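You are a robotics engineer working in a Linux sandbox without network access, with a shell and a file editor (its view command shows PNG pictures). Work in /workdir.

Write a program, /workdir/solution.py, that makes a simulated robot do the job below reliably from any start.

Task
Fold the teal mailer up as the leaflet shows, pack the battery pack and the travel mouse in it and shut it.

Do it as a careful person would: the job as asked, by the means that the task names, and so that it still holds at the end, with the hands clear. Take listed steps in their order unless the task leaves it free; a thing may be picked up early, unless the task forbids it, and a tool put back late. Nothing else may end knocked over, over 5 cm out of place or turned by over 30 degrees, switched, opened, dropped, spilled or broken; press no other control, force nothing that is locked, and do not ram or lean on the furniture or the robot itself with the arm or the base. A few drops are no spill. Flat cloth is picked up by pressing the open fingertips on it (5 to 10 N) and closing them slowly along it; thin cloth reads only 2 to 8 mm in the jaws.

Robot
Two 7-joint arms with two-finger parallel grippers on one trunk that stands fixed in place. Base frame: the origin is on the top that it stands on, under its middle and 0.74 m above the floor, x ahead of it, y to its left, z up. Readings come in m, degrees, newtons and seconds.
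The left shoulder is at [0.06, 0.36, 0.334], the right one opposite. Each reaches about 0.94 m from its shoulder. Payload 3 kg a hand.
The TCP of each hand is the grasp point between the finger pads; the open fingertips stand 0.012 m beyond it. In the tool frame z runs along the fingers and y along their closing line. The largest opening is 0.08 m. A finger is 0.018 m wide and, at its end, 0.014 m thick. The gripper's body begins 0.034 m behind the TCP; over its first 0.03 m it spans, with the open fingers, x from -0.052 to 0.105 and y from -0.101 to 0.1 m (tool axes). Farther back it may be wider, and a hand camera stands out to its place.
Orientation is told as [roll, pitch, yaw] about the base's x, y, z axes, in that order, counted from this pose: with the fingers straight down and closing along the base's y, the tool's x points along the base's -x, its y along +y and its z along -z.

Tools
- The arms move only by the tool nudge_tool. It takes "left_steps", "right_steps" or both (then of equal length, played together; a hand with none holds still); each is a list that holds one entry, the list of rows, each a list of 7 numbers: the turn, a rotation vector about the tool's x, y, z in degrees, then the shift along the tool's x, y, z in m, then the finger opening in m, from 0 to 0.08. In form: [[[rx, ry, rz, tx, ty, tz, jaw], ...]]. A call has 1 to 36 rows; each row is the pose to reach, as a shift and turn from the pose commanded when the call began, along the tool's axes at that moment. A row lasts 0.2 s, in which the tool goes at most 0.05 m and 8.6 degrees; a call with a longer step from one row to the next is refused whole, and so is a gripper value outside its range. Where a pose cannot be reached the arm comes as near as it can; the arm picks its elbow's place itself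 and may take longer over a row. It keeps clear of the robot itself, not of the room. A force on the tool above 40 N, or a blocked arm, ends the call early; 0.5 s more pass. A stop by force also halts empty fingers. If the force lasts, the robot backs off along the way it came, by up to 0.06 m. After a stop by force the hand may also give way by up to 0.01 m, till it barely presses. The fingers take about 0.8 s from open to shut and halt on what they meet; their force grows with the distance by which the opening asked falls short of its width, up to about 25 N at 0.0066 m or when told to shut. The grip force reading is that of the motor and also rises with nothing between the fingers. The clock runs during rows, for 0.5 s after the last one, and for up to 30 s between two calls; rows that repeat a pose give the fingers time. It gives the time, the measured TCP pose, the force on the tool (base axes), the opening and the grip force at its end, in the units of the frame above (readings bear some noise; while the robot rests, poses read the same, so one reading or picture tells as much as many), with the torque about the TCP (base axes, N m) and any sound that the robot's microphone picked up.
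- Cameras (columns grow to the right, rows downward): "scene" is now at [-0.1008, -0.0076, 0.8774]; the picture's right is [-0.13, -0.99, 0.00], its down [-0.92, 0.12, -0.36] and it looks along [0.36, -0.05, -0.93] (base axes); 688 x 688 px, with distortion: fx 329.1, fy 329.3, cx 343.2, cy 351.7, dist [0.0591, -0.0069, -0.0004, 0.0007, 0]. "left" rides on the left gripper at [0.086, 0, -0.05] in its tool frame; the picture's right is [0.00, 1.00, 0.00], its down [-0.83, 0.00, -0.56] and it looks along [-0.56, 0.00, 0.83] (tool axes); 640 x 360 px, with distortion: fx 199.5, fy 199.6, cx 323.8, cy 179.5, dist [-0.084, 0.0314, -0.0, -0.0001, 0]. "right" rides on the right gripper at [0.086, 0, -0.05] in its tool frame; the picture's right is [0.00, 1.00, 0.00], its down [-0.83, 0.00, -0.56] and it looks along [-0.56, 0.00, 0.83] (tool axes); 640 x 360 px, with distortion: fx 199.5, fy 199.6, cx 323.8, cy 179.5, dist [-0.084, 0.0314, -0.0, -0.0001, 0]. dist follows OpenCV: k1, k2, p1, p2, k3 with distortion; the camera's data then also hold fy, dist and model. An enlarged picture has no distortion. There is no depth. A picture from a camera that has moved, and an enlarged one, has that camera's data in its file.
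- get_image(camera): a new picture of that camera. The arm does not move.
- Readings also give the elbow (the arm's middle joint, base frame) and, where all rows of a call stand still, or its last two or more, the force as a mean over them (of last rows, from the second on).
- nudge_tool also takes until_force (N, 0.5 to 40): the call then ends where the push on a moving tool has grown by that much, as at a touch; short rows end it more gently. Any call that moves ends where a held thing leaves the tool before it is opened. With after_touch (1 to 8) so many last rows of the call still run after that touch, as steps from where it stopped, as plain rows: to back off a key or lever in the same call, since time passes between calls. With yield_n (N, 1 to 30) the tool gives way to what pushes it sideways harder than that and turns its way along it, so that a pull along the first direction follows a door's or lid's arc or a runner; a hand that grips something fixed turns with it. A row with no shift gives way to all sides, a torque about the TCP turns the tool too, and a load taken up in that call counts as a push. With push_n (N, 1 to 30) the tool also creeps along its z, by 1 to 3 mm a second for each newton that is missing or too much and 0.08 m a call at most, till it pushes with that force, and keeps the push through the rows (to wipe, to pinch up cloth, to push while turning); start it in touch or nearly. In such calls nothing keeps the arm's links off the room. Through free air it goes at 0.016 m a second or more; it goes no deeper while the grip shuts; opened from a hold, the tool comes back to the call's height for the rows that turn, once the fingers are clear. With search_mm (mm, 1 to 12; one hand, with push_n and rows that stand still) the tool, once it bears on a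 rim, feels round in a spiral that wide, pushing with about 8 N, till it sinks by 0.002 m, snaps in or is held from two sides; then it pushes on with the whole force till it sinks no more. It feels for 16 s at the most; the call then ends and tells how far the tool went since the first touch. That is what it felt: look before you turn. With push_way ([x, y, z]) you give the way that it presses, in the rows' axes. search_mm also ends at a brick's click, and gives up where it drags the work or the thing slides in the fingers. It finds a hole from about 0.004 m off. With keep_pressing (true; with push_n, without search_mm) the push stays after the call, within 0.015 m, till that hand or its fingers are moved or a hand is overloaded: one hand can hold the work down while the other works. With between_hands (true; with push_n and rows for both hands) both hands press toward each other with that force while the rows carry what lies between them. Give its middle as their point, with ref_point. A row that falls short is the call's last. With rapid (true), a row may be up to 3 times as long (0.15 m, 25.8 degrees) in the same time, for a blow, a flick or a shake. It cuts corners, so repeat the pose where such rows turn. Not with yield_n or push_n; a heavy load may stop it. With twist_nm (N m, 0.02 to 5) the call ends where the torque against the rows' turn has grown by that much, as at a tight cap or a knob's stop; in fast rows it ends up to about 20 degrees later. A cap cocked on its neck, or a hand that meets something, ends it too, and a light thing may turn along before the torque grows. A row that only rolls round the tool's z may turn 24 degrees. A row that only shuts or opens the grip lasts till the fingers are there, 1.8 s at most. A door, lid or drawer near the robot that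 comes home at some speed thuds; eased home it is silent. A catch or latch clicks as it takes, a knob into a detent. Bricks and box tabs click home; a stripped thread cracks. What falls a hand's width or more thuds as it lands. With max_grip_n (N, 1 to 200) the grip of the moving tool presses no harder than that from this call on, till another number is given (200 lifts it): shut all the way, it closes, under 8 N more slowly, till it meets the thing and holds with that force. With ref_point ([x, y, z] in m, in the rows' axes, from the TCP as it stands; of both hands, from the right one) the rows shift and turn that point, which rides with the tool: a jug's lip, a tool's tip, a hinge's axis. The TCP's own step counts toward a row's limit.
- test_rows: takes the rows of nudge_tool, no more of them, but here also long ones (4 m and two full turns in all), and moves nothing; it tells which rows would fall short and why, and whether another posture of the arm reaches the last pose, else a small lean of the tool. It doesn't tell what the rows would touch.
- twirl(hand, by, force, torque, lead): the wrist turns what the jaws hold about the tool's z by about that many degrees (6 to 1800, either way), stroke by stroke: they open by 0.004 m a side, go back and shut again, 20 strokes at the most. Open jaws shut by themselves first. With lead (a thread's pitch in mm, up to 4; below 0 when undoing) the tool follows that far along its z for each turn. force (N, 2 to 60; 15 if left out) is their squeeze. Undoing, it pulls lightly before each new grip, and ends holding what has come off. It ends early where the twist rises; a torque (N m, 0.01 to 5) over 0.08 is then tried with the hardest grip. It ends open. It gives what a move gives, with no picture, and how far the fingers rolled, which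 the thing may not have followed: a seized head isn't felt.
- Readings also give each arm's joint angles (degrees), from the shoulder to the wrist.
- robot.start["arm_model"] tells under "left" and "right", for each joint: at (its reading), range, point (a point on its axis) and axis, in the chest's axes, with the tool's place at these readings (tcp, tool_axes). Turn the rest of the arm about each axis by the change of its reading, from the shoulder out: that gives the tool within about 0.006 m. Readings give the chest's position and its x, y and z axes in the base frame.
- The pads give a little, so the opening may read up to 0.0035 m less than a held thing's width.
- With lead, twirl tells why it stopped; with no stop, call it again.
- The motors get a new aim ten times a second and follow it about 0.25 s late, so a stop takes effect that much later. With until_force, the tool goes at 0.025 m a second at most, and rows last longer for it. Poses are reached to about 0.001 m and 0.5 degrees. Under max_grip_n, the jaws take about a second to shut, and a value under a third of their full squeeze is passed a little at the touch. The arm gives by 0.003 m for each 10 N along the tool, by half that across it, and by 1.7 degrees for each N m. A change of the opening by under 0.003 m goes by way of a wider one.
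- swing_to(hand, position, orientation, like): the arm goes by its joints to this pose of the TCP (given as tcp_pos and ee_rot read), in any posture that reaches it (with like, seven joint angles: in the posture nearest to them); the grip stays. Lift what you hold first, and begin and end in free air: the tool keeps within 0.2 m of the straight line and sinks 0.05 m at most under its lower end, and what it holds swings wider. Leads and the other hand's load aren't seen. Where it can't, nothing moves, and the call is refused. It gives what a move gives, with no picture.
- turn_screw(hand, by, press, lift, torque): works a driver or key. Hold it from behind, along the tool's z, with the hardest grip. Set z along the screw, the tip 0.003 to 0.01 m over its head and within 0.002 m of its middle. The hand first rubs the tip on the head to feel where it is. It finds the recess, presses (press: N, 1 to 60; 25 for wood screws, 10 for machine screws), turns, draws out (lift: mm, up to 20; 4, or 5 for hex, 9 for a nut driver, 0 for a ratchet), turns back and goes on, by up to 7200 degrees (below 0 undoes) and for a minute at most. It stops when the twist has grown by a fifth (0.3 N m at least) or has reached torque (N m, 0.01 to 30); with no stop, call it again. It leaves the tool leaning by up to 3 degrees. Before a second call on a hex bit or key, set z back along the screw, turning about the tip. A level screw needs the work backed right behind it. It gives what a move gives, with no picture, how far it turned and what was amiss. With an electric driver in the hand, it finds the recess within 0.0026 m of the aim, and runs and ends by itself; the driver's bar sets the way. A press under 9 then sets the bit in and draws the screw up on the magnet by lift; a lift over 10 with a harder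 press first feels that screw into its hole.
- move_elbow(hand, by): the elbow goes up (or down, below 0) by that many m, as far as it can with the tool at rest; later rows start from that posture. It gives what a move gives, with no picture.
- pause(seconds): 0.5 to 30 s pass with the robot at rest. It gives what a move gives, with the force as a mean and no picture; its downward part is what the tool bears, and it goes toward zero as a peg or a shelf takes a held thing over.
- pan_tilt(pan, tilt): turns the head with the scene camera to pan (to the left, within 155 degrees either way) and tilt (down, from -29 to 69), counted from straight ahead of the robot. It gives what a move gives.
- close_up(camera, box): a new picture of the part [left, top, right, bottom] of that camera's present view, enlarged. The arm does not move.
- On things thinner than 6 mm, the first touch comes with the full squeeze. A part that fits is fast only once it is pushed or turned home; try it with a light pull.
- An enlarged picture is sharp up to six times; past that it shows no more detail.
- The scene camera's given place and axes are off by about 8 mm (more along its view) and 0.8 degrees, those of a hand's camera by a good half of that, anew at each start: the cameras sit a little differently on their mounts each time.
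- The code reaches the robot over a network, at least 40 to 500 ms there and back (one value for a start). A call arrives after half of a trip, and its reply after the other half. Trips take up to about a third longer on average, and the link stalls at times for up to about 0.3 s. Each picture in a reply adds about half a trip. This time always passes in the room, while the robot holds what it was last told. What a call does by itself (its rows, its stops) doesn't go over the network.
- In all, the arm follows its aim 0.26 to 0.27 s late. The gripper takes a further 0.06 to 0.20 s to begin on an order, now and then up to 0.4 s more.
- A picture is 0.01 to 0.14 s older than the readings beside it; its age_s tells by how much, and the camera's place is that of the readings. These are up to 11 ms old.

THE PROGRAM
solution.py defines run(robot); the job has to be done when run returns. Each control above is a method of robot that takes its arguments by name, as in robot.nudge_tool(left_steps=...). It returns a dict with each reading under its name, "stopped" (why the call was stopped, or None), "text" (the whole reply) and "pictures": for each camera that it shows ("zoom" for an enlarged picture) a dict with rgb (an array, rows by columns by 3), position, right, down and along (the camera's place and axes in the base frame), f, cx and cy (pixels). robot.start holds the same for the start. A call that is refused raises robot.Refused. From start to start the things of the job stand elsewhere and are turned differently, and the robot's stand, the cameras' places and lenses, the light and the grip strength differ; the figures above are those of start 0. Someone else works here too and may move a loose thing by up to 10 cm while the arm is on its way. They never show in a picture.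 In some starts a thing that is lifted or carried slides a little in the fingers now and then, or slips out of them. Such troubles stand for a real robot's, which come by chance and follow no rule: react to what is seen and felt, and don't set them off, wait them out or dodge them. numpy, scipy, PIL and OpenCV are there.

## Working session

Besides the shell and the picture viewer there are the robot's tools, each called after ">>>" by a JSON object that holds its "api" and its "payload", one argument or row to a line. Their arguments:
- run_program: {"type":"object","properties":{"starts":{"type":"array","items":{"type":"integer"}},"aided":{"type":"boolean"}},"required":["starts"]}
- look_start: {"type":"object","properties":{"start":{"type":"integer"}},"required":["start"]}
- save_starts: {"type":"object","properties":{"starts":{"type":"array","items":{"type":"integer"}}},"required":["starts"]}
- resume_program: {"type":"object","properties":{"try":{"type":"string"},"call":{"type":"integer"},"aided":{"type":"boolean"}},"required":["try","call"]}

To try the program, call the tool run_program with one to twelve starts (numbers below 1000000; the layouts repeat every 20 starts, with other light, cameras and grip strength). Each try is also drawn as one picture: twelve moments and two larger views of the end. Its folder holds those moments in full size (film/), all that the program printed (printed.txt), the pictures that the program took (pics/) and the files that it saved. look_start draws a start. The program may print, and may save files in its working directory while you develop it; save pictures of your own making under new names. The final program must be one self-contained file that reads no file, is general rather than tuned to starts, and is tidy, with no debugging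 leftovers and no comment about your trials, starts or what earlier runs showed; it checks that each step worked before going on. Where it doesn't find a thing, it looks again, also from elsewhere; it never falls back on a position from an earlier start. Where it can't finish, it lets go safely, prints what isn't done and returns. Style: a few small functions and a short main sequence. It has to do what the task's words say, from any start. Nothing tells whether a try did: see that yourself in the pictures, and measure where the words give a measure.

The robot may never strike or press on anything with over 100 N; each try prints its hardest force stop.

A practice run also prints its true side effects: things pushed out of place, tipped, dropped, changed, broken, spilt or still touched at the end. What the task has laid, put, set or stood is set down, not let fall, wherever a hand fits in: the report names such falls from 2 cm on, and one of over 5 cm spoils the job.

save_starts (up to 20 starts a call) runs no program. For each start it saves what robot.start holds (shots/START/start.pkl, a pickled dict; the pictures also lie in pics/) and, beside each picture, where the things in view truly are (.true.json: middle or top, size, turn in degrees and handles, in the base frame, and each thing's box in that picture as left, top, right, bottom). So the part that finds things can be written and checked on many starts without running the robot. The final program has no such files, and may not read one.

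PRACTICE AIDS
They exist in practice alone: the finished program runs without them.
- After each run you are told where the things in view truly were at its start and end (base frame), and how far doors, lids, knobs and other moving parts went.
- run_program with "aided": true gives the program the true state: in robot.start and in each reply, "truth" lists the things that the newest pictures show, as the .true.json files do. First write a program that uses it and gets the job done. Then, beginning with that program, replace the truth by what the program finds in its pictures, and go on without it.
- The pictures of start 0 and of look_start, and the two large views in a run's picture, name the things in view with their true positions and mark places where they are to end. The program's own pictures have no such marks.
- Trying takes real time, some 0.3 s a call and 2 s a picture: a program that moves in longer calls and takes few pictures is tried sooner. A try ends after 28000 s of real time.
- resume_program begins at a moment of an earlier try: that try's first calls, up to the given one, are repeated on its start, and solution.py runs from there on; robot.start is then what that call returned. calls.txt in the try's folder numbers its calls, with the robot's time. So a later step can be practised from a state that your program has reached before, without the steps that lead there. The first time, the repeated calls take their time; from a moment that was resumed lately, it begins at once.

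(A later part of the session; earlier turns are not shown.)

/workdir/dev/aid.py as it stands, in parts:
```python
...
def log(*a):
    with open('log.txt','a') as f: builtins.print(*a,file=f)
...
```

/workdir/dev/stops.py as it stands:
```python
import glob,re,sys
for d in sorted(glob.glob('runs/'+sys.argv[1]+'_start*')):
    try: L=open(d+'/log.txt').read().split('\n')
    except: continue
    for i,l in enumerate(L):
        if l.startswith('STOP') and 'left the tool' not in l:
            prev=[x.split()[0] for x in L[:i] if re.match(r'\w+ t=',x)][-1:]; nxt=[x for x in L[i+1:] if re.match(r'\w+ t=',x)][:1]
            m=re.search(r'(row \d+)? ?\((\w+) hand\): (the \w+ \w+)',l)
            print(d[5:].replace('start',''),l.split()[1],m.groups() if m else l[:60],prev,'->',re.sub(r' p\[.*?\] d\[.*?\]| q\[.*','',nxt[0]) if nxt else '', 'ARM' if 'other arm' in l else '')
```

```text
truly, parts that move: teal mailer left inner wall turns from 90 (shut) to 0 (open) degrees: 0 at the start, 0 to 119.6 on the way, 93.2 at the end; teal mailer left wall top turns from 90 (shut) to 0 (open) degrees: -0 at the start, -0.2 to 89.5 on the way, 86.1 at the end; teal mailer front wall turns from 90 (shut) to 0 (open) degrees: 0 at the start, 0 to 146.9 on the way, 89.7 at the end; teal mailer right front ear turns from 90 (shut) to 0 (open) degrees: -0 at the start, -24.8 to 161.9 on the way, 89.5 at the end; teal mailer left outer wall turns from 90 (shut) to 0 (open) degrees: -0 at the start, -0 to 90.4 on the way, 89.5 at the end; teal mailer left front ear turns from 90 (shut) to 0 (open) degrees: -0 at the start, -24.8 to 162.8 on the way, 89.5 at the end; teal mailer left back ear turns from 90 (shut) to 0 (open) degrees: 0 at the start, 0 to 163.6 on the way, 89.5 at the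 end; teal mailer right outer wall turns from 90 (shut) to 0 (open) degrees: -0 at the start, -0 to 90.4 on the way, 89.5 at the end
The mailer is folded, packed and shut.

start 123: the program ran to its end; ended at 896 s after 425 calls; force stops 1, the hardest at 40 N; side effects: none; picture: runs/086_start123/film.png
truly, at the start (base frame, m): teal mailer middle [0.29, -0.15, 0.002], turned 68.0 degrees; battery pack middle [0.174, 0.094, 0.008], turned 115.0 degrees; teal mailer inside top [0.286, -0.148, 0.003], turned 68.0 degrees; travel mouse middle [0.305, -0.48, 0.013], turned 96.0 degrees; teal mailer right front ear middle [0.407, -0.078, 0.002], turned to -0.0 degrees (shut 90.0, open 0.0); teal mailer left front ear middle [0.324, -0.284, 0.002], turned to -0.0 degrees (shut 90.0, open 0.0); teal mailer left inner wall middle [0.22, -0.322, 0.002], turned to 0.0 degrees (shut 90.0, open 0.0); teal mailer left wall top middle [0.232, -0.292, 0.002], turned to 0.0 degrees (shut 90.0, open 0.0); teal mailer right inner wall middle [0.359, 0.022, 0.002], turned to 0.0 degrees (shut 90.0, open 0.0); teal mailer right wall top middle [0.347, -0.008, 0.002], turned to 0.0 degrees (shut 90.0, open 0.0); teal mailer front wall middle [0.367, -0.181, 0.002], turned to 0.0 degrees (shut 90.0, open 0.0); teal mailer right outer wall middle [0.335, -0.038, 0.002], turned to -0.0 degrees (shut 90.0, open 0.0); teal mailer left outer wall middle [0.245, -0.262, 0.002], turned to -0.0 degrees (shut 90.0, open 0.0); teal mailer right back ear middle [0.255, -0.016, 0.002], turned to 0.0 degrees (shut 90.0, open 0.0); teal mailer left back ear middle [0.172, -0.222, 0.002], turned to 0.0 degrees (shut 90.0, open 0.0)
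truly, at the end (base frame, m): teal mailer middle [0.399, -0.002, 0.002], turned -91.0 degrees; teal mailer right wall top middle [0.397, -0.09, 0.061], turned to 89.5 degrees (shut 90.0, open 0.0); teal mailer left wall top middle [0.4, 0.086, 0.061], turned to 88.9 degrees (shut 90.0, open 0.0); teal mailer right outer wall middle [0.397, -0.093, 0.031], turned to 89.5 degrees (shut 90.0, open 0.0); teal mailer left outer wall middle [0.4, 0.089, 0.031], turned to 89.5 degrees (shut 90.0, open 0.0); teal mailer right inner wall middle [0.397, -0.086, 0.032], turned to 89.8 degrees (shut 90.0, open 0.0); teal mailer right lid wing middle [0.399, -0.079, 0.037], turned to 96.2 degrees (shut 90.0, open 0.0); teal mailer left inner wall middle [0.4, 0.082, 0.032], turned to 90.4 degrees (shut 90.0, open 0.0); teal mailer left lid wing middle [0.402, 0.075, 0.037], turned to 96.3 degrees (shut 90.0, open 0.0); teal mailer lid middle [0.4, -0.002, 0.058], turned to 92.5 degrees (shut 90.0, open 0.0); teal mailer back wall middle [0.453, -0.003, 0.031], turned to 90.0 degrees (shut 90.0, open 0.0); teal mailer tuck flap middle [0.348, -0.001, 0.03], turned to 86.9 degrees (shut 90.0, open 0.0); teal mailer front wall middle [0.345, -0.001, 0.031], turned to 90.4 degrees (shut 90.0, open 0.0); red trackball ball middle [0.151, -0.554, 0.024], turned 175.0 degrees; small white dish middle [0.151, -0.554, 0.01], turned 175.0 degrees
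truly, parts that move: teal mailer right front ear turns from 90 (shut) to 0 (open) degrees: -0 at the start, -24.7 to 162.8 on the way, 89.5 at the end; teal mailer left front ear turns from 90 (shut) to 0 (open) degrees: -0 at the start, -24.7 to 163.1 on the way, 89.5 at the end; teal mailer left inner wall turns from 90 (shut) to 0 (open) degrees: 0 at the start, 0 to 111.3 on the way, 90.4 at the end; teal mailer left wall top turns from 90 (shut) to 0 (open) degrees: 0 at the start, -0.3 to 97.3 on the way, 88.9 at the end; teal mailer right inner wall turns from 90 (shut) to 0 (open) degrees: 0 at the start, 0 to 111.9 on the way, 89.8 at the end; teal mailer right wall top turns from 90 (shut) to 0 (open) degrees: 0 at the start, -0.5 to 90.9 on the way, 89.5 at the end; teal mailer front wall turns from 90 (shut) to 0 (open) degrees: 0 at the start, 0 to 146.9 on the way, 90.4 at the end; teal mailer right outer wall turns from 90 (shut) to 0 (open) degrees: -0 at the start, -0 to 90.4 on the way, 89.5 at the end
The mailer is folded, packed and shut.

start 124: the program ran to its end; ended at 889 s after 426 calls; force stops 0; side effects: none; picture: runs/086_start124/film.png
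truly, at the start (base frame, m): teal mailer middle [0.32, -0.143, 0.002], turned 96.0 degrees; battery pack middle [0.199, 0.056, 0.008], turned -109.0 degrees; teal mailer inside top [0.316, -0.144, 0.003], turned 96.0 degrees; travel mouse middle [0.255, -0.48, 0.013], turned 96.0 degrees; teal mailer right front ear middle [0.391, -0.025, 0.002], turned to -0.0 degrees (shut 90.0, open 0.0); teal mailer left inner wall middle [0.339, -0.328, 0.002], turned to 0.0 degrees (shut 90.0, open 0.0); teal mailer front wall middle [0.403, -0.135, 0.002], turned to 0.0 degrees (shut 90.0, open 0.0); teal mailer left wall top middle [0.336, -0.296, 0.002], turned to 0.0 degrees (shut 90.0, open 0.0); teal mailer right outer wall middle [0.308, -0.023, 0.002], turned to -0.0 degrees (shut 90.0, open 0.0); teal mailer right wall top middle [0.305, 0.009, 0.002], turned to 0.0 degrees (shut 90.0, open 0.0); teal mailer left outer wall middle [0.332, -0.263, 0.002], turned to -0.0 degrees (shut 90.0, open 0.0); teal mailer right inner wall middle [0.302, 0.041, 0.002], turned to 0.0 degrees (shut 90.0, open 0.0); teal mailer left back ear middle [0.25, -0.262, 0.002], turned to 0.0 degrees (shut 90.0, open 0.0); teal mailer left front ear middle [0.413, -0.246, 0.002], turned to -0.0 degrees (shut 90.0, open 0.0); teal mailer left lid wing middle [0.165, -0.26, 0.002], turned to 0.0 degrees (shut 90.0, open 0.0); teal mailer right back ear middle [0.227, -0.041, 0.002], turned to 0.0 degrees (shut 90.0, open 0.0)
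truly, at the end (base frame, m): teal mailer middle [0.354, -0.002, 0.002], turned -90.0 degrees; teal mailer right wall top middle [0.354, -0.09, 0.061], turned to 89.2 degrees (shut 90.0, open 0.0); teal mailer left wall top middle [0.354, 0.086, 0.061], turned to 89.1 degrees (shut 90.0, open 0.0); teal mailer right outer wall middle [0.354, -0.093, 0.031], turned to 89.5 degrees (shut 90.0, open 0.0); teal mailer left outer wall middle [0.354, 0.089, 0.031], turned to 89.5 degrees (shut 90.0, open 0.0); teal mailer right inner wall middle [0.354, -0.086, 0.032], turned to 90.2 degrees (shut 90.0, open 0.0); teal mailer right lid wing middle [0.355, -0.08, 0.037], turned to 94.8 degrees (shut 90.0, open 0.0); teal mailer left inner wall middle [0.354, 0.082, 0.032], turned to 90.2 degrees (shut 90.0, open 0.0); teal mailer left lid wing middle [0.356, 0.075, 0.037], turned to 96.5 degrees (shut 90.0, open 0.0); teal mailer lid middle [0.355, -0.002, 0.058], turned to 92.2 degrees (shut 90.0, open 0.0); teal mailer back wall middle [0.408, -0.002, 0.031], turned to 90.4 degrees (shut 90.0, open 0.0); teal mailer tuck flap middle [0.303, -0.002, 0.03], turned to 87.3 degrees (shut 90.0, open 0.0); teal mailer front wall middle [0.3, -0.002, 0.031], turned to 90.1 degrees (shut 90.0, open 0.0)
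truly, parts that move: teal mailer right front ear turns from 90 (shut) to 0 (open) degrees: -0 at the start, -22.2 to 163.6 on the way, 89.5 at the end; teal mailer left inner wall turns from 90 (shut) to 0 (open) degrees: 0 at the start, 0 to 117.2 on the way, 90.2 at the end; teal mailer front wall turns from 90 (shut) to 0 (open) degrees: 0 at the start, 0 to 146 on the way, 90.1 at the end; teal mailer left wall top turns from 90 (shut) to 0 (open) degrees: 0 at the start, -0.3 to 98.4 on the way, 89.1 at the end; teal mailer right outer wall turns from 90 (shut) to 0 (open) degrees: -0 at the start, -0 to 90.4 on the way, 89.5 at the end; teal mailer right wall top turns from 90 (shut) to 0 (open) degrees: 0 at the start, -0.5 to 91.4 on the way, 89.2 at the end; teal mailer left outer wall turns from 90 (shut) to 0 (open) degrees: -0 at the start, -0 to 90.5 on the way, 89.5 at the end; teal mailer right inner wall turns from 90 (shut) to 0 (open) degrees: 0 at the start, 0 to 119.2 on the way, 90.2 at the end
The mailer is folded, packed and shut.

start 125: the program ran to its end; ended at 826 s after 401 calls; force stops 1, the hardest at 40 N; side effects: none; picture: runs/086_start125/film.png
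truly, at the start (base frame, m): teal mailer middle [0.372, -0.025, 0.002], turned 93.0 degrees; battery pack middle [0.228, 0.159, 0.008], turned 80.0 degrees; teal mailer inside top [0.368, -0.026, 0.003], turned 93.0 degrees; travel mouse middle [0.305, -0.38, 0.013], turned 96.0 degrees; teal mailer left inner wall middle [0.38, -0.211, 0.002], turned to 0.0 degrees (shut 90.0, open 0.0); teal mailer left wall top middle [0.378, -0.179, 0.002], turned to 0.0 degrees (shut 90.0, open 0.0); teal mailer left front ear middle [0.459, -0.133, 0.002], turned to -0.0 degrees (shut 90.0, open 0.0); teal mailer left outer wall middle [0.377, -0.146, 0.002], turned to -0.0 degrees (shut 90.0, open 0.0); teal mailer left back ear middle [0.294, -0.14, 0.002], turned to 0.0 degrees (shut 90.0, open 0.0); teal mailer front wall middle [0.455, -0.022, 0.002], turned to -0.0 degrees (shut 90.0, open 0.0); teal mailer right front ear middle [0.449, 0.089, 0.002], turned to -0.0 degrees (shut 90.0, open 0.0); teal mailer left lid wing middle [0.21, -0.134, 0.002], turned to 0.0 degrees (shut 90.0, open 0.0); teal mailer back wall middle [0.288, -0.029, 0.002], turned to -0.0 degrees (shut 90.0, open 0.0); teal mailer right wall top middle [0.365, 0.128, 0.002], turned to 0.0 degrees (shut 90.0, open 0.0); teal mailer right outer wall middle [0.366, 0.095, 0.002], turned to -0.0 degrees (shut 90.0, open 0.0); teal mailer right inner wall middle [0.363, 0.16, 0.002], turned to 0.0 degrees (shut 90.0, open 0.0)
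truly, at the end (base frame, m): teal mailer middle [0.398, 0.002, 0.002], turned -91.0 degrees; teal mailer left wall top middle [0.4, 0.09, 0.061], turned to 88.6 degrees (shut 90.0, open 0.0); teal mailer right wall top middle [0.397, -0.086, 0.061], turned to 89.1 degrees (shut 90.0, open 0.0); teal mailer left outer wall middle [0.4, 0.093, 0.031], turned to 89.5 degrees (shut 90.0, open 0.0); teal mailer right outer wall middle [0.397, -0.089, 0.031], turned to 89.5 degrees (shut 90.0, open 0.0); teal mailer left inner wall middle [0.4, 0.086, 0.032], turned to 90.7 degrees (shut 90.0, open 0.0); teal mailer left lid wing middle [0.401, 0.08, 0.037], turned to 95.5 degrees (shut 90.0, open 0.0); teal mailer right inner wall middle [0.397, -0.082, 0.032], turned to 90.2 degrees (shut 90.0, open 0.0); teal mailer right lid wing middle [0.398, -0.075, 0.037], turned to 95.0 degrees (shut 90.0, open 0.0); teal mailer lid middle [0.399, 0.002, 0.058], turned to 91.8 degrees (shut 90.0, open 0.0); red trackball ball middle [0.152, -0.516, 0.024], turned 178.0 degrees; small white dish middle [0.152, -0.516, 0.01], turned 178.0 degrees; teal mailer back wall middle [0.452, 0.001, 0.031], turned to 90.8 degrees (shut 90.0, open 0.0); teal mailer tuck flap middle [0.347, 0.003, 0.03], turned to 87.8 degrees (shut 90.0, open 0.0); teal mailer front wall middle [0.344, 0.003, 0.031], turned to 89.7 degrees (shut 90.0, open 0.0)
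truly, parts that move: teal mailer left inner wall turns from 90 (shut) to 0 (open) degrees: 0 at the start, 0 to 112.3 on the way, 90.7 at the end; teal mailer left wall top turns from 90 (shut) to 0 (open) degrees: 0 at the start, -0.2 to 97.7 on the way, 88.6 at the end; teal mailer left front ear turns from 90 (shut) to 0 (open) degrees: -0 at the start, -24.7 to 162.8 on the way, 89.5 at the end; teal mailer left outer wall turns from 90 (shut) to 0 (open) degrees: -0 at the start, -0 to 90.4 on the way, 89.5 at the end; teal mailer left back ear turns from 90 (shut) to 0 (open) degrees: 0 at the start, 0 to 165.2 on the way, 89.5 at the end; teal mailer front wall turns from 90 (shut) to 0 (open) degrees: -0 at the start, -0 to 146.9 on the way, 89.7 at the end; teal mailer right front ear turns from 90 (shut) to 0 (open) degrees: -0 at the start, -24.7 to 161.5 on the way, 89.5 at the end; teal mailer left lid wing turns from 90 (shut) to 0 (open) degrees: 0 at the start, 0 to 165.4 on the way, 95.5 at the end
The mailer is folded, packed and shut.

start 126: the program ran to its end; ended at 1103 s after 542 calls; force stops 1, the hardest at 40 N; side effects: none; picture: runs/086_start126/film.png
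truly, at the start (base frame, m): teal mailer middle [0.138, -0.151, 0.002], turned -74.0 degrees; battery pack middle [0.279, -0.453, 0.008], turned -140.0 degrees; teal mailer inside top [0.142, -0.15, 0.003], turned -74.0 degrees; travel mouse middle [0.115, 0.177, 0.013], turned -86.0 degrees; keypad leaflet middle [0.639, -0.19, 0.133], turned -90.0 degrees; teal mailer tuck flap middle [0.373, -0.086, 0.002], turned to -0.0 degrees (shut 90.0, open 0.0); mailer leaflet middle [0.639, 0.24, 0.133], turned -90.0 degrees; teal mailer lid middle [0.297, -0.107, 0.002], turned to -0.0 degrees (shut 90.0, open 0.0); teal mailer right lid wing middle [0.325, -0.204, 0.002], turned to 0.0 degrees (shut 90.0, open 0.0); teal mailer left lid wing middle [0.271, -0.009, 0.002], turned to 0.0 degrees (shut 90.0, open 0.0); teal mailer back wall middle [0.219, -0.129, 0.002], turned to -0.0 degrees (shut 90.0, open 0.0); teal mailer right back ear middle [0.247, -0.236, 0.002], turned to 0.0 degrees (shut 90.0, open 0.0)
truly, at the end (base frame, m): teal mailer middle [0.397, 0.002, 0.002], turned -92.0 degrees; mailer leaflet middle [0.639, 0.24, 0.133], turned -90.0 degrees; red trackball ball middle [0.24, 0.294, 0.024], turned 5.0 degrees; small white dish middle [0.24, 0.294, 0.01], turned 5.0 degrees; keypad leaflet middle [0.639, -0.19, 0.133], turned -90.0 degrees; teal mailer left wall top middle [0.399, 0.089, 0.061], turned to 88.7 degrees (shut 90.0, open 0.0); blue test plug middle [0.408, 0.545, 0.006], turned -90.0 degrees; teal mailer right wall top middle [0.394, -0.086, 0.061], turned to 88.9 degrees (shut 90.0, open 0.0); teal mailer left outer wall middle [0.399, 0.093, 0.031], turned to 89.5 degrees (shut 90.0, open 0.0); teal mailer right outer wall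 middle [0.394, -0.089, 0.031], turned to 89.5 degrees (shut 90.0, open 0.0); teal mailer left inner wall middle [0.399, 0.086, 0.032], turned to 90.6 degrees (shut 90.0, open 0.0); teal mailer left lid wing middle [0.4, 0.08, 0.037], turned to 92.8 degrees (shut 90.0, open 0.0); teal mailer right inner wall middle [0.394, -0.082, 0.032], turned to 90.4 degrees (shut 90.0, open 0.0); teal mailer right lid wing middle [0.396, -0.076, 0.037], turned to 95.1 degrees (shut 90.0, open 0.0); blue test lead middle [0.309, 0.587, 0.003]; blue test plug middle [0.408, 0.629, 0.006], turned -90.0 degrees
truly, parts that move: teal mailer tuck flap turns from 90 (shut) to 0 (open) degrees: -0 at the start, -8.1 to 112.2 on the way, 88 at the end; teal mailer lid turns from 90 (shut) to 0 (open) degrees: -0 at the start, -14.6 to 91.7 on the way, 91.6 at the end; teal mailer right lid wing turns from 90 (shut) to 0 (open) degrees: 0 at the start, -0.1 to 164 on the way, 95.1 at the end; teal mailer left lid wing turns from 90 (shut) to 0 (open) degrees: 0 at the start, -0.1 to 163.8 on the way, 92.8 at the end; teal mailer back wall turns from 90 (shut) to 0 (open) degrees: -0 at the start, -0.1 to 92.5 on the way, 90.9 at the end; teal mailer right back ear turns from 90 (shut) to 0 (open) degrees: 0 at the start, 0 to 164.7 on the way, 89.5 at the end; teal mailer right inner wall turns from 90 (shut) to 0 (open) degrees: 0 at the start, 0 to 109.4 on the way, 90.4 at the end; teal mailer right wall top turns from 90 (shut) to 0 (open) degrees: 0 at the start, -0.4 to 90.7 on the way, 88.9 at the end
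The mailer is folded, packed and shut.

start 127: the program ran to its end; ended at 820 s after 422 calls; force stops 0; side effects: none; picture: runs/086_start127/film.png
truly, at the start (base frame, m): teal mailer middle [0.274, 0.008, 0.002], turned 102.0 degrees; battery pack middle [0.344, 0.293, 0.008], turned 47.0 degrees; teal mailer inside top [0.27, 0.007, 0.003], turned 102.0 degrees; travel mouse middle [0.305, -0.38, 0.013], turned 96.0 degrees; teal mailer right front ear middle [0.33, 0.134, 0.002], turned to -0.0 degrees (shut 90.0, open 0.0); teal mailer left front ear middle [0.378, -0.083, 0.002], turned to -0.0 degrees (shut 90.0, open 0.0); teal mailer front wall middle [0.355, 0.025, 0.002], turned to 0.0 degrees (shut 90.0, open 0.0); teal mailer left inner wall middle [0.313, -0.174, 0.002], turned to 0.0 degrees (shut 90.0, open 0.0); teal mailer left wall top middle [0.307, -0.142, 0.002], turned to 0.0 degrees (shut 90.0, open 0.0); teal mailer left outer wall middle [0.3, -0.11, 0.002], turned to -0.0 degrees (shut 90.0, open 0.0); teal mailer right outer wall middle [0.248, 0.125, 0.002], turned to -0.0 degrees (shut 90.0, open 0.0); teal mailer right wall top middle [0.241, 0.157, 0.002], turned to 0.0 degrees (shut 90.0, open 0.0)
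truly, at the end (base frame, m): teal mailer left wall top middle [0.398, 0.089, 0.061], turned to 87.9 degrees (shut 90.0, open 0.0); teal mailer right wall top middle [0.397, -0.086, 0.061], turned to 88.6 degrees (shut 90.0, open 0.0); teal mailer left outer wall middle [0.398, 0.092, 0.031], turned to 89.5 degrees (shut 90.0, open 0.0); teal mailer right outer wall middle [0.397, -0.09, 0.031], turned to 89.5 degrees (shut 90.0, open 0.0); teal mailer left inner wall middle [0.398, 0.085, 0.032], turned to 91.4 degrees (shut 90.0, open 0.0); teal mailer left lid wing middle [0.399, 0.079, 0.037], turned to 94.2 degrees (shut 90.0, open 0.0); teal mailer right inner wall middle [0.397, -0.083, 0.032], turned to 90.7 degrees (shut 90.0, open 0.0); teal mailer right lid wing middle [0.398, -0.075, 0.037], turned to 98.0 degrees (shut 90.0, open 0.0); red trackball ball middle [0.158, -0.502, 0.024], turned -160.0 degrees; teal mailer lid middle [0.398, 0.001, 0.058], turned to 91.4 degrees (shut 90.0, open 0.0); small white dish middle [0.158, -0.502, 0.01], turned -160.0 degrees; teal mailer back wall middle [0.451, 0.001, 0.031], turned to 91.1 degrees (shut 90.0, open 0.0); teal mailer tuck flap middle [0.346, 0.002, 0.03], turned to 88.1 degrees (shut 90.0, open 0.0); teal mailer front wall middle [0.343, 0.002, 0.031], turned to 89.3 degrees (shut 90.0, open 0.0)
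truly, parts that move: teal mailer right front ear turns from 90 (shut) to 0 (open) degrees: -0 at the start, -22.3 to 164.1 on the way, 89.5 at the end; teal mailer left front ear turns from 90 (shut) to 0 (open) degrees: -0 at the start, -22.3 to 164.1 on the way, 89.5 at the end; teal mailer front wall turns from 90 (shut) to 0 (open) degrees: 0 at the start, 0 to 146.1 on the way, 89.3 at the end; teal mailer left inner wall turns from 90 (shut) to 0 (open) degrees: 0 at the start, 0 to 112.7 on the way, 91.4 at the end; teal mailer left wall top turns from 90 (shut) to 0 (open) degrees: 0 at the start, -0.2 to 98.5 on the way, 87.9 at the end; teal mailer left outer wall turns from 90 (shut) to 0 (open) degrees: -0 at the start, -0 to 90.5 on the way, 89.5 at the end; teal mailer right outer wall turns from 90 (shut) to 0 (open) degrees: -0 at the start, -0 to 90.7 on the way, 89.5 at the end; teal mailer right wall top turns from 90 (shut) to 0 (open) degrees: 0 at the start, -0.4 to 90 on the way, 88.6 at the end
The mailer is folded, packed and shut.

start 128: the program ran to its end; ended at 833 s after 440 calls; force stops 2, the hardest at 40 N; side effects: none; picture: runs/086_start128/film.png
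truly, at the start (base frame, m): teal mailer middle [0.313, -0.104, 0.002], turned 91.0 degrees; battery pack middle [0.291, 0.206, 0.008], turned -37.0 degrees; teal mailer inside top [0.309, -0.104, 0.003], turned 91.0 degrees; travel mouse middle [0.305, -0.48, 0.013], turned 96.0 degrees; teal mailer right front ear middle [0.393, 0.008, 0.002], turned to -0.0 degrees (shut 90.0, open 0.0); teal mailer front wall middle [0.396, -0.103, 0.002], turned to 0.0 degrees (shut 90.0, open 0.0); teal mailer right outer wall middle [0.311, 0.016, 0.002], turned to -0.0 degrees (shut 90.0, open 0.0); teal mailer right wall top middle [0.311, 0.049, 0.002], turned to 0.0 degrees (shut 90.0, open 0.0); teal mailer right inner wall middle [0.31, 0.081, 0.002], turned to 0.0 degrees (shut 90.0, open 0.0); teal mailer left inner wall middle [0.315, -0.29, 0.002], turned to 0.0 degrees (shut 90.0, open 0.0); teal mailer left front ear middle [0.396, -0.214, 0.002], turned to -0.0 degrees (shut 90.0, open 0.0); teal mailer right back ear middle [0.229, 0.006, 0.002], turned to 0.0 degrees (shut 90.0, open 0.0); teal mailer left wall top middle [0.315, -0.258, 0.002], turned to 0.0 degrees (shut 90.0, open 0.0); teal mailer back wall middle [0.229, -0.105, 0.002], turned to -0.0 degrees (shut 90.0, open 0.0); teal mailer left outer wall middle [0.314, -0.225, 0.002], turned to -0.0 degrees (shut 90.0, open 0.0); teal mailer right lid wing middle [0.146, -0.005, 0.002], turned to 0.0 degrees (shut 90.0, open 0.0)
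truly, at the end (base frame, m): teal mailer middle [0.401, -0.001, 0.002], turned -90.0 degrees; teal mailer right wall top middle [0.401, -0.089, 0.061], turned to 88.2 degrees (shut 90.0, open 0.0); teal mailer left wall top middle [0.401, 0.087, 0.061], turned to 88.1 degrees (shut 90.0, open 0.0); teal mailer right outer wall middle [0.401, -0.092, 0.031], turned to 89.5 degrees (shut 90.0, open 0.0); teal mailer left outer wall middle [0.401, 0.09, 0.031], turned to 89.5 degrees (shut 90.0, open 0.0); teal mailer right inner wall middle [0.401, -0.085, 0.032], turned to 91.1 degrees (shut 90.0, open 0.0); teal mailer left inner wall middle [0.401, 0.083, 0.032], turned to 91.2 degrees (shut 90.0, open 0.0); teal mailer right lid wing middle [0.402, -0.078, 0.037], turned to 96.0 degrees (shut 90.0, open 0.0); teal mailer left lid wing middle [0.402, 0.077, 0.037], turned to 95.4 degrees (shut 90.0, open 0.0); teal mailer lid middle [0.402, -0.001, 0.058], turned to 91.6 degrees (shut 90.0, open 0.0); teal mailer back wall middle [0.455, -0.001, 0.031], turned to 90.9 degrees (shut 90.0, open 0.0); teal mailer tuck flap middle [0.35, -0.001, 0.03], turned to 87.9 degrees (shut 90.0, open 0.0); teal mailer front wall middle [0.347, -0.001, 0.031], turned to 89.5 degrees (shut 90.0, open 0.0)
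truly, parts that move: teal mailer right front ear turns from 90 (shut) to 0 (open) degrees: -0 at the start, -18.4 to 163.5 on the way, 89.5 at the end; teal mailer front wall turns from 90 (shut) to 0 (open) degrees: 0 at the start, 0 to 144.6 on the way, 89.5 at the end; teal mailer right outer wall turns from 90 (shut) to 0 (open) degrees: -0 at the start, -0 to 90.4 on the way, 89.5 at the end; teal mailer right wall top turns from 90 (shut) to 0 (open) degrees: 0 at the start, -0.4 to 90.8 on the way, 88.2 at the end; teal mailer right inner wall turns from 90 (shut) to 0 (open) degrees: 0 at the start, 0 to 118.5 on the way, 91.1 at the end; teal mailer left inner wall turns from 90 (shut) to 0 (open) degrees: 0 at the start, 0 to 118.7 on the way, 91.2 at the end; teal mailer left front ear turns from 90 (shut) to 0 (open) degrees: -0 at the start, -18.4 to 163.5 on the way, 89.5 at the end; teal mailer right back ear turns from 90 (shut) to 0 (open) degrees: 0 at the start, -0.8 to 166.1 on the way, 89.5 at the end
The mailer is folded, packed and shut.

start 129: the program ran to its end; ended at 856 s after 412 calls; force stops 1, the hardest at 40 N; side effects: none; picture: runs/086_start129/film.png
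truly, at the start (base frame, m): teal mailer middle [0.257, -0.142, 0.002], turned 111.0 degrees; battery pack middle [0.416, 0.007, 0.008], turned -121.0 degrees; teal mailer inside top [0.253, -0.144, 0.003], turned 111.0 degrees; travel mouse middle [0.301, -0.479, 0.013], turned 95.0 degrees; teal mailer front wall middle [0.335, -0.113, 0.002], turned to 0.0 degrees (shut 90.0, open 0.0); teal mailer left front ear middle [0.373, -0.218, 0.002], turned to -0.0 degrees (shut 90.0, open 0.0); teal mailer left inner wall middle [0.322, -0.316, 0.002], turned to 0.0 degrees (shut 90.0, open 0.0); teal mailer right front ear middle [0.295, -0.01, 0.002], turned to -0.0 degrees (shut 90.0, open 0.0); teal mailer left wall top middle [0.311, -0.286, 0.002], turned to 0.0 degrees (shut 90.0, open 0.0); teal mailer left outer wall middle [0.299, -0.255, 0.002], turned to -0.0 degrees (shut 90.0, open 0.0)
truly, at the end (base frame, m): teal mailer middle [0.4, 0.0, 0.002], turned -90.0 degrees; teal mailer right wall top middle [0.399, -0.087, 0.061], turned to 87.8 degrees (shut 90.0, open 0.0); teal mailer left wall top middle [0.4, 0.088, 0.061], turned to 88.2 degrees (shut 90.0, open 0.0); teal mailer right outer wall middle [0.399, -0.091, 0.031], turned to 89.5 degrees (shut 90.0, open 0.0); teal mailer left outer wall middle [0.4, 0.091, 0.031], turned to 89.5 degrees (shut 90.0, open 0.0); teal mailer right inner wall middle [0.399, -0.084, 0.032], turned to 91.5 degrees (shut 90.0, open 0.0); teal mailer left inner wall middle [0.4, 0.084, 0.032], turned to 91.1 degrees (shut 90.0, open 0.0); teal mailer left lid wing middle [0.401, 0.078, 0.037], turned to 94.1 degrees (shut 90.0, open 0.0); teal mailer right lid wing middle [0.4, -0.076, 0.037], turned to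 98.9 degrees (shut 90.0, open 0.0); teal mailer lid middle [0.4, 0.0, 0.058], turned to 91.6 degrees (shut 90.0, open 0.0); teal mailer back wall middle [0.453, 0.0, 0.031], turned to 90.9 degrees (shut 90.0, open 0.0); teal mailer tuck flap middle [0.348, 0.0, 0.03], turned to 87.9 degrees (shut 90.0, open 0.0); teal mailer front wall middle [0.345, 0.001, 0.031], turned to 89.5 degrees (shut 90.0, open 0.0)
truly, parts that move: teal mailer front wall turns from 90 (shut) to 0 (open) degrees: 0 at the start, 0 to 147.2 on the way, 89.5 at the end; teal mailer left front ear turns from 90 (shut) to 0 (open) degrees: -0 at the start, -25.4 to 163.4 on the way, 89.5 at the end; teal mailer left inner wall turns from 90 (shut) to 0 (open) degrees: 0 at the start, 0 to 118.7 on the way, 91.1 at the end; teal mailer right front ear turns from 90 (shut) to 0 (open) degrees: -0 at the start, -25.4 to 161.5 on the way, 89.5 at the end; teal mailer left wall top turns from 90 (shut) to 0 (open) degrees: 0 at the start, -0.2 to 93.4 on the way, 88.2 at the end; teal mailer left outer wall turns from 90 (shut) to 0 (open) degrees: -0 at the start, -0 to 90.5 on the way, 89.5 at the end; teal mailer left back ear turns from 90 (shut) to 0 (open) degrees: 0 at the start, 0 to 163.3 on the way, 89.5 at the end; teal mailer left lid wing turns from 90 (shut) to 0 (open) degrees: 0 at the start, 0 to 163.4 on the way, 94.1 at the end
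The mailer is folded, packed and shut.

start 130: the program ran to its end; ended at 909 s after 442 calls; force stops 2, the hardest at 40 N; side effects: none; picture: runs/086_start130/film.png
truly, at the start (base frame, m): teal mailer middle [0.255, -0.092, 0.002], turned 103.0 degrees; battery pack middle [0.289, 0.181, 0.008], turned -7.0 degrees; teal mailer inside top [0.251, -0.093, 0.003], turned 103.0 degrees; travel mouse middle [0.305, -0.43, 0.013], turned 96.0 degrees; teal mailer left inner wall middle [0.296, -0.273, 0.002], turned to 0.0 degrees (shut 90.0, open 0.0); teal mailer left wall top middle [0.289, -0.242, 0.002], turned to 0.0 degrees (shut 90.0, open 0.0); teal mailer front wall middle [0.336, -0.074, 0.002], turned to 0.0 degrees (shut 90.0, open 0.0); teal mailer left front ear middle [0.36, -0.182, 0.002], turned to -0.0 degrees (shut 90.0, open 0.0); teal mailer right front ear middle [0.309, 0.034, 0.002], turned to -0.0 degrees (shut 90.0, open 0.0); teal mailer left outer wall middle [0.282, -0.21, 0.002], turned to -0.0 degrees (shut 90.0, open 0.0)
truly, at the end (base frame, m): teal mailer middle [0.401, 0.001, 0.002], turned -88.0 degrees; teal mailer left wall top middle [0.398, 0.088, 0.06], turned to 93.6 degrees (shut 90.0, open 0.0); teal mailer right wall top middle [0.403, -0.087, 0.061], turned to 87.3 degrees (shut 90.0, open 0.0); teal mailer left outer wall middle [0.398, 0.092, 0.031], turned to 89.5 degrees (shut 90.0, open 0.0); teal mailer right outer wall middle [0.403, -0.09, 0.031], turned to 89.5 degrees (shut 90.0, open 0.0); teal mailer left back ear middle [0.431, 0.089, 0.032], turned to 89.4 degrees (shut 90.0, open 0.0); teal mailer right back ear middle [0.436, -0.086, 0.032], turned to 89.4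 degrees (shut 90.0, open 0.0); teal mailer left inner wall middle [0.398, 0.085, 0.031], turned to 85.7 degrees (shut 90.0, open 0.0); teal mailer right inner wall middle [0.403, -0.083, 0.032], turned to 92.0 degrees (shut 90.0, open 0.0); teal mailer left lid wing middle [0.406, 0.077, 0.037], turned to 98.6 degrees (shut 90.0, open 0.0); teal mailer right lid wing middle [0.41, -0.076, 0.037], turned to 97.9 degrees (shut 90.0, open 0.0); teal mailer lid middle [0.407, 0.001, 0.058], turned to 97.5 degrees (shut 90.0, open 0.0); teal mailer back wall middle [0.457, 0.002, 0.031], turned to 85.0 degrees (shut 90.0, open 0.0); teal mailer tuck flap middle [0.353, -0.001, 0.03], turned to 81.4 degrees (shut 90.0, open 0.0); teal mailer front wall middle [0.347, -0.001, 0.031], turned to 90.6 degrees (shut 90.0, open 0.0); red trackball ball middle [0.146, -0.561, 0.024], turned 171.0 degrees
truly, parts that move: teal mailer left inner wall turns from 90 (shut) to 0 (open) degrees: 0 at the start, 0 to 111.7 on the way, 85.7 at the end; teal mailer left wall top turns from 90 (shut) to 0 (open) degrees: 0 at the start, -0.2 to 95.1 on the way, 93.6 at the end; teal mailer front wall turns from 90 (shut) to 0 (open) degrees: 0 at the start, 0 to 145.5 on the way, 90.6 at the end; teal mailer left front ear turns from 90 (shut) to 0 (open) degrees: -0 at the start, -25.5 to 163.7 on the way, 89.5 at the end; teal mailer right front ear turns from 90 (shut) to 0 (open) degrees: -0 at the start, -25.5 to 162.5 on the way, 89.5 at the end; teal mailer left outer wall turns from 90 (shut) to 0 (open) degrees: -0 at the start, -0 to 90.5 on the way, 89.5 at the end; teal mailer right inner wall turns from 90 (shut) to 0 (open) degrees: 0 at the start, 0 to 119.5 on the way,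 92 at the end; teal mailer right wall top turns from 90 (shut) to 0 (open) degrees: 0 at the start, -0.4 to 91.2 on the way, 87.3 at the end
The mailer is folded, packed and shut.

start 131: the program ran to its end; ended at 825 s after 410 calls; force stops 0; side effects: none; picture: runs/086_start131/film.png
truly, at the start (base frame, m): teal mailer middle [0.266, -0.035, 0.002], turned 61.0 degrees; battery pack middle [0.392, 0.258, 0.008], turned -176.0 degrees; teal mailer inside top [0.262, -0.033, 0.003], turned 61.0 degrees; travel mouse middle [0.287, -0.378, 0.013], turned 95.0 degrees; teal mailer right inner wall middle [0.357, 0.127, 0.002], turned to 0.0 degrees (shut 90.0, open 0.0); teal mailer right front ear middle [0.392, 0.022, 0.002], turned to -0.0 degrees (shut 90.0, open 0.0); teal mailer right wall top middle [0.341, 0.099, 0.002], turned to 0.0 degrees (shut 90.0, open 0.0); teal mailer right outer wall middle [0.325, 0.07, 0.002], turned to -0.0 degrees (shut 90.0, open 0.0); teal mailer left front ear middle [0.283, -0.172, 0.002], turned to -0.0 degrees (shut 90.0, open 0.0); teal mailer front wall middle [0.338, -0.076, 0.002], turned to 0.0 degrees (shut 90.0, open 0.0)
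truly, at the end (base frame, m): teal mailer middle [0.395, 0.0, 0.002], turned -90.0 degrees; teal mailer right wall top middle [0.395, -0.088, 0.061], turned to 87.7 degrees (shut 90.0, open 0.0); teal mailer left wall top middle [0.395, 0.088, 0.061], turned to 89.1 degrees (shut 90.0, open 0.0); teal mailer right outer wall middle [0.395, -0.091, 0.031], turned to 89.5 degrees (shut 90.0, open 0.0); teal mailer left outer wall middle [0.395, 0.091, 0.031], turned to 89.5 degrees (shut 90.0, open 0.0); teal mailer right inner wall middle [0.395, -0.084, 0.032], turned to 91.6 degrees (shut 90.0, open 0.0); teal mailer left inner wall middle [0.395, 0.084, 0.032], turned to 90.2 degrees (shut 90.0, open 0.0); teal mailer right lid wing middle [0.396, -0.078, 0.037], turned to 93.2 degrees (shut 90.0, open 0.0); teal mailer left lid wing middle [0.396, 0.077, 0.037], turned to 96.0 degrees (shut 90.0, open 0.0); teal mailer lid middle [0.395, 0.0, 0.058], turned to 91.5 degrees (shut 90.0, open 0.0); teal mailer back wall middle [0.448, 0.0, 0.031], turned to 91.0 degrees (shut 90.0, open 0.0); red trackball ball middle [0.114, -0.493, 0.024], turned -147.0 degrees; teal mailer tuck flap middle [0.343, 0.0, 0.03], turned to 88.0 degrees (shut 90.0, open 0.0); teal mailer front wall middle [0.34, 0.0, 0.031], turned to 89.4 degrees (shut 90.0, open 0.0); small white dish middle [0.114, -0.493, 0.01], turned -147.0 degrees
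truly, parts that move: teal mailer right inner wall turns from 90 (shut) to 0 (open) degrees: 0 at the start, 0 to 119.5 on the way, 91.6 at the end; teal mailer right front ear turns from 90 (shut) to 0 (open) degrees: -0 at the start, -26.5 to 163.8 on the way, 89.5 at the end; teal mailer right wall top turns from 90 (shut) to 0 (open) degrees: 0 at the start, -0.4 to 91.4 on the way, 87.7 at the end; teal mailer right outer wall turns from 90 (shut) to 0 (open) degrees: -0 at the start, -0 to 90.5 on the way, 89.5 at the end; teal mailer left front ear turns from 90 (shut) to 0 (open) degrees: -0 at the start, -26.5 to 165.3 on the way, 89.5 at the end; teal mailer front wall turns from 90 (shut) to 0 (open) degrees: 0 at the start, 0 to 145.8 on the way, 89.4 at the end; teal mailer right back ear turns from 90 (shut) to 0 (open) degrees: 0 at the start, -0.5 to 163.8 on the way, 89.5 at the end; teal mailer right lid wing turns from 90 (shut) to 0 (open) degrees: 0 at the start, 0 to 162.4 on the way, 93.2 at the end
The mailer is folded, packed and shut.
```

```bash
cd /workdir && python dev/stops.py '086' | cut -c1-220; cat > dev/inside.py <<'EOF'
import glob,re,sys,pickle
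from PIL import Image, ImageDraw
ds=sorted(glob.glob('runs/%s*'%sys.argv[1])); W=300; M=Image.new('RGB',(W*6,W*((len(ds)+5)//6)))
for i,d in enumerate(ds):
    L=open(d+'/log.txt').read(); a=L[:L.index('== shutting')] if '== shutting' in L else L
    p=re.findall(r'(p\d+) LOOK',a)[-1]; im=Image.open(f'{d}/{p}.png'); w,h=im.size
    im=im.crop((int(w*.28),int(h*.28),int(w*.72),int(h*.72))).resize((W,W)); ImageDraw.Draw(im).text((4,4),d[-3:],fill='yellow'); M.paste(im,(W*(i%6),W*(i//6)))
M.save('pics/m.png')
EOF
python dev/inside.py 086
```

```text
086_121 427.7 ('row 5', 'right', 'the force on') ['jaw'] -> jaw t=435 l F[-0.4, 0.3, 2.7] g0.0088 
086_121 527.3 ('row 6', 'left', 'the force on') ['jaw'] -> jaw t=529 r F[-0.6, -1.2, 0.6] g0.0107 
086_122 492.0 ('row 8', 'left', 'the force on') ['over'] -> 145 t=493 r F[-0.4, 1.7, 0.8] g0.0334 
086_123 99.3 ('row 8', 'left', 'the force on') ['dragged'] -> dragged t=99 l F[1.0, -0.1, 1.7] g0.0795 
086_125 488.8 ('row 10', 'left', 'the force on') ['over'] -> 145 t=490 r F[-0.9, -0.5, 1.8] g0.0335 
086_126 637.2 ('row 2', 'left', 'the force on') ['jaw'] -> jaw t=639 r F[-0.2, 3.4, 1.3] g0.0115 
086_128 131.5 ('row 24', 'left', 'the force on') ['down'] -> folded t=136 r F[-3.9, -4.6, 14.4] g0.0 
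086_128 497.6 ('row 5', 'left', 'the force on') ['jaw'] -> jaw t=499 r F[-3.0, 3.9, 4.2] g0.0102 
086_129 525.5 ('row 2', 'left', 'the force on') ['jaw'] -> jaw t=527 r F[-1.6, 4.5, 2.4] g0.0104 
086_130 417.3 ('row 4', 'right', 'the force on') ['jaw'] -> jaw t=424 l F[-2.1, -1.8, 10.3] g0.0085 
086_130 502.9 ('row 10', 'left', 'the force on') ['over'] -> 145 t=504 r F[0.2, 1.3, 2.0] g0.0368 
```

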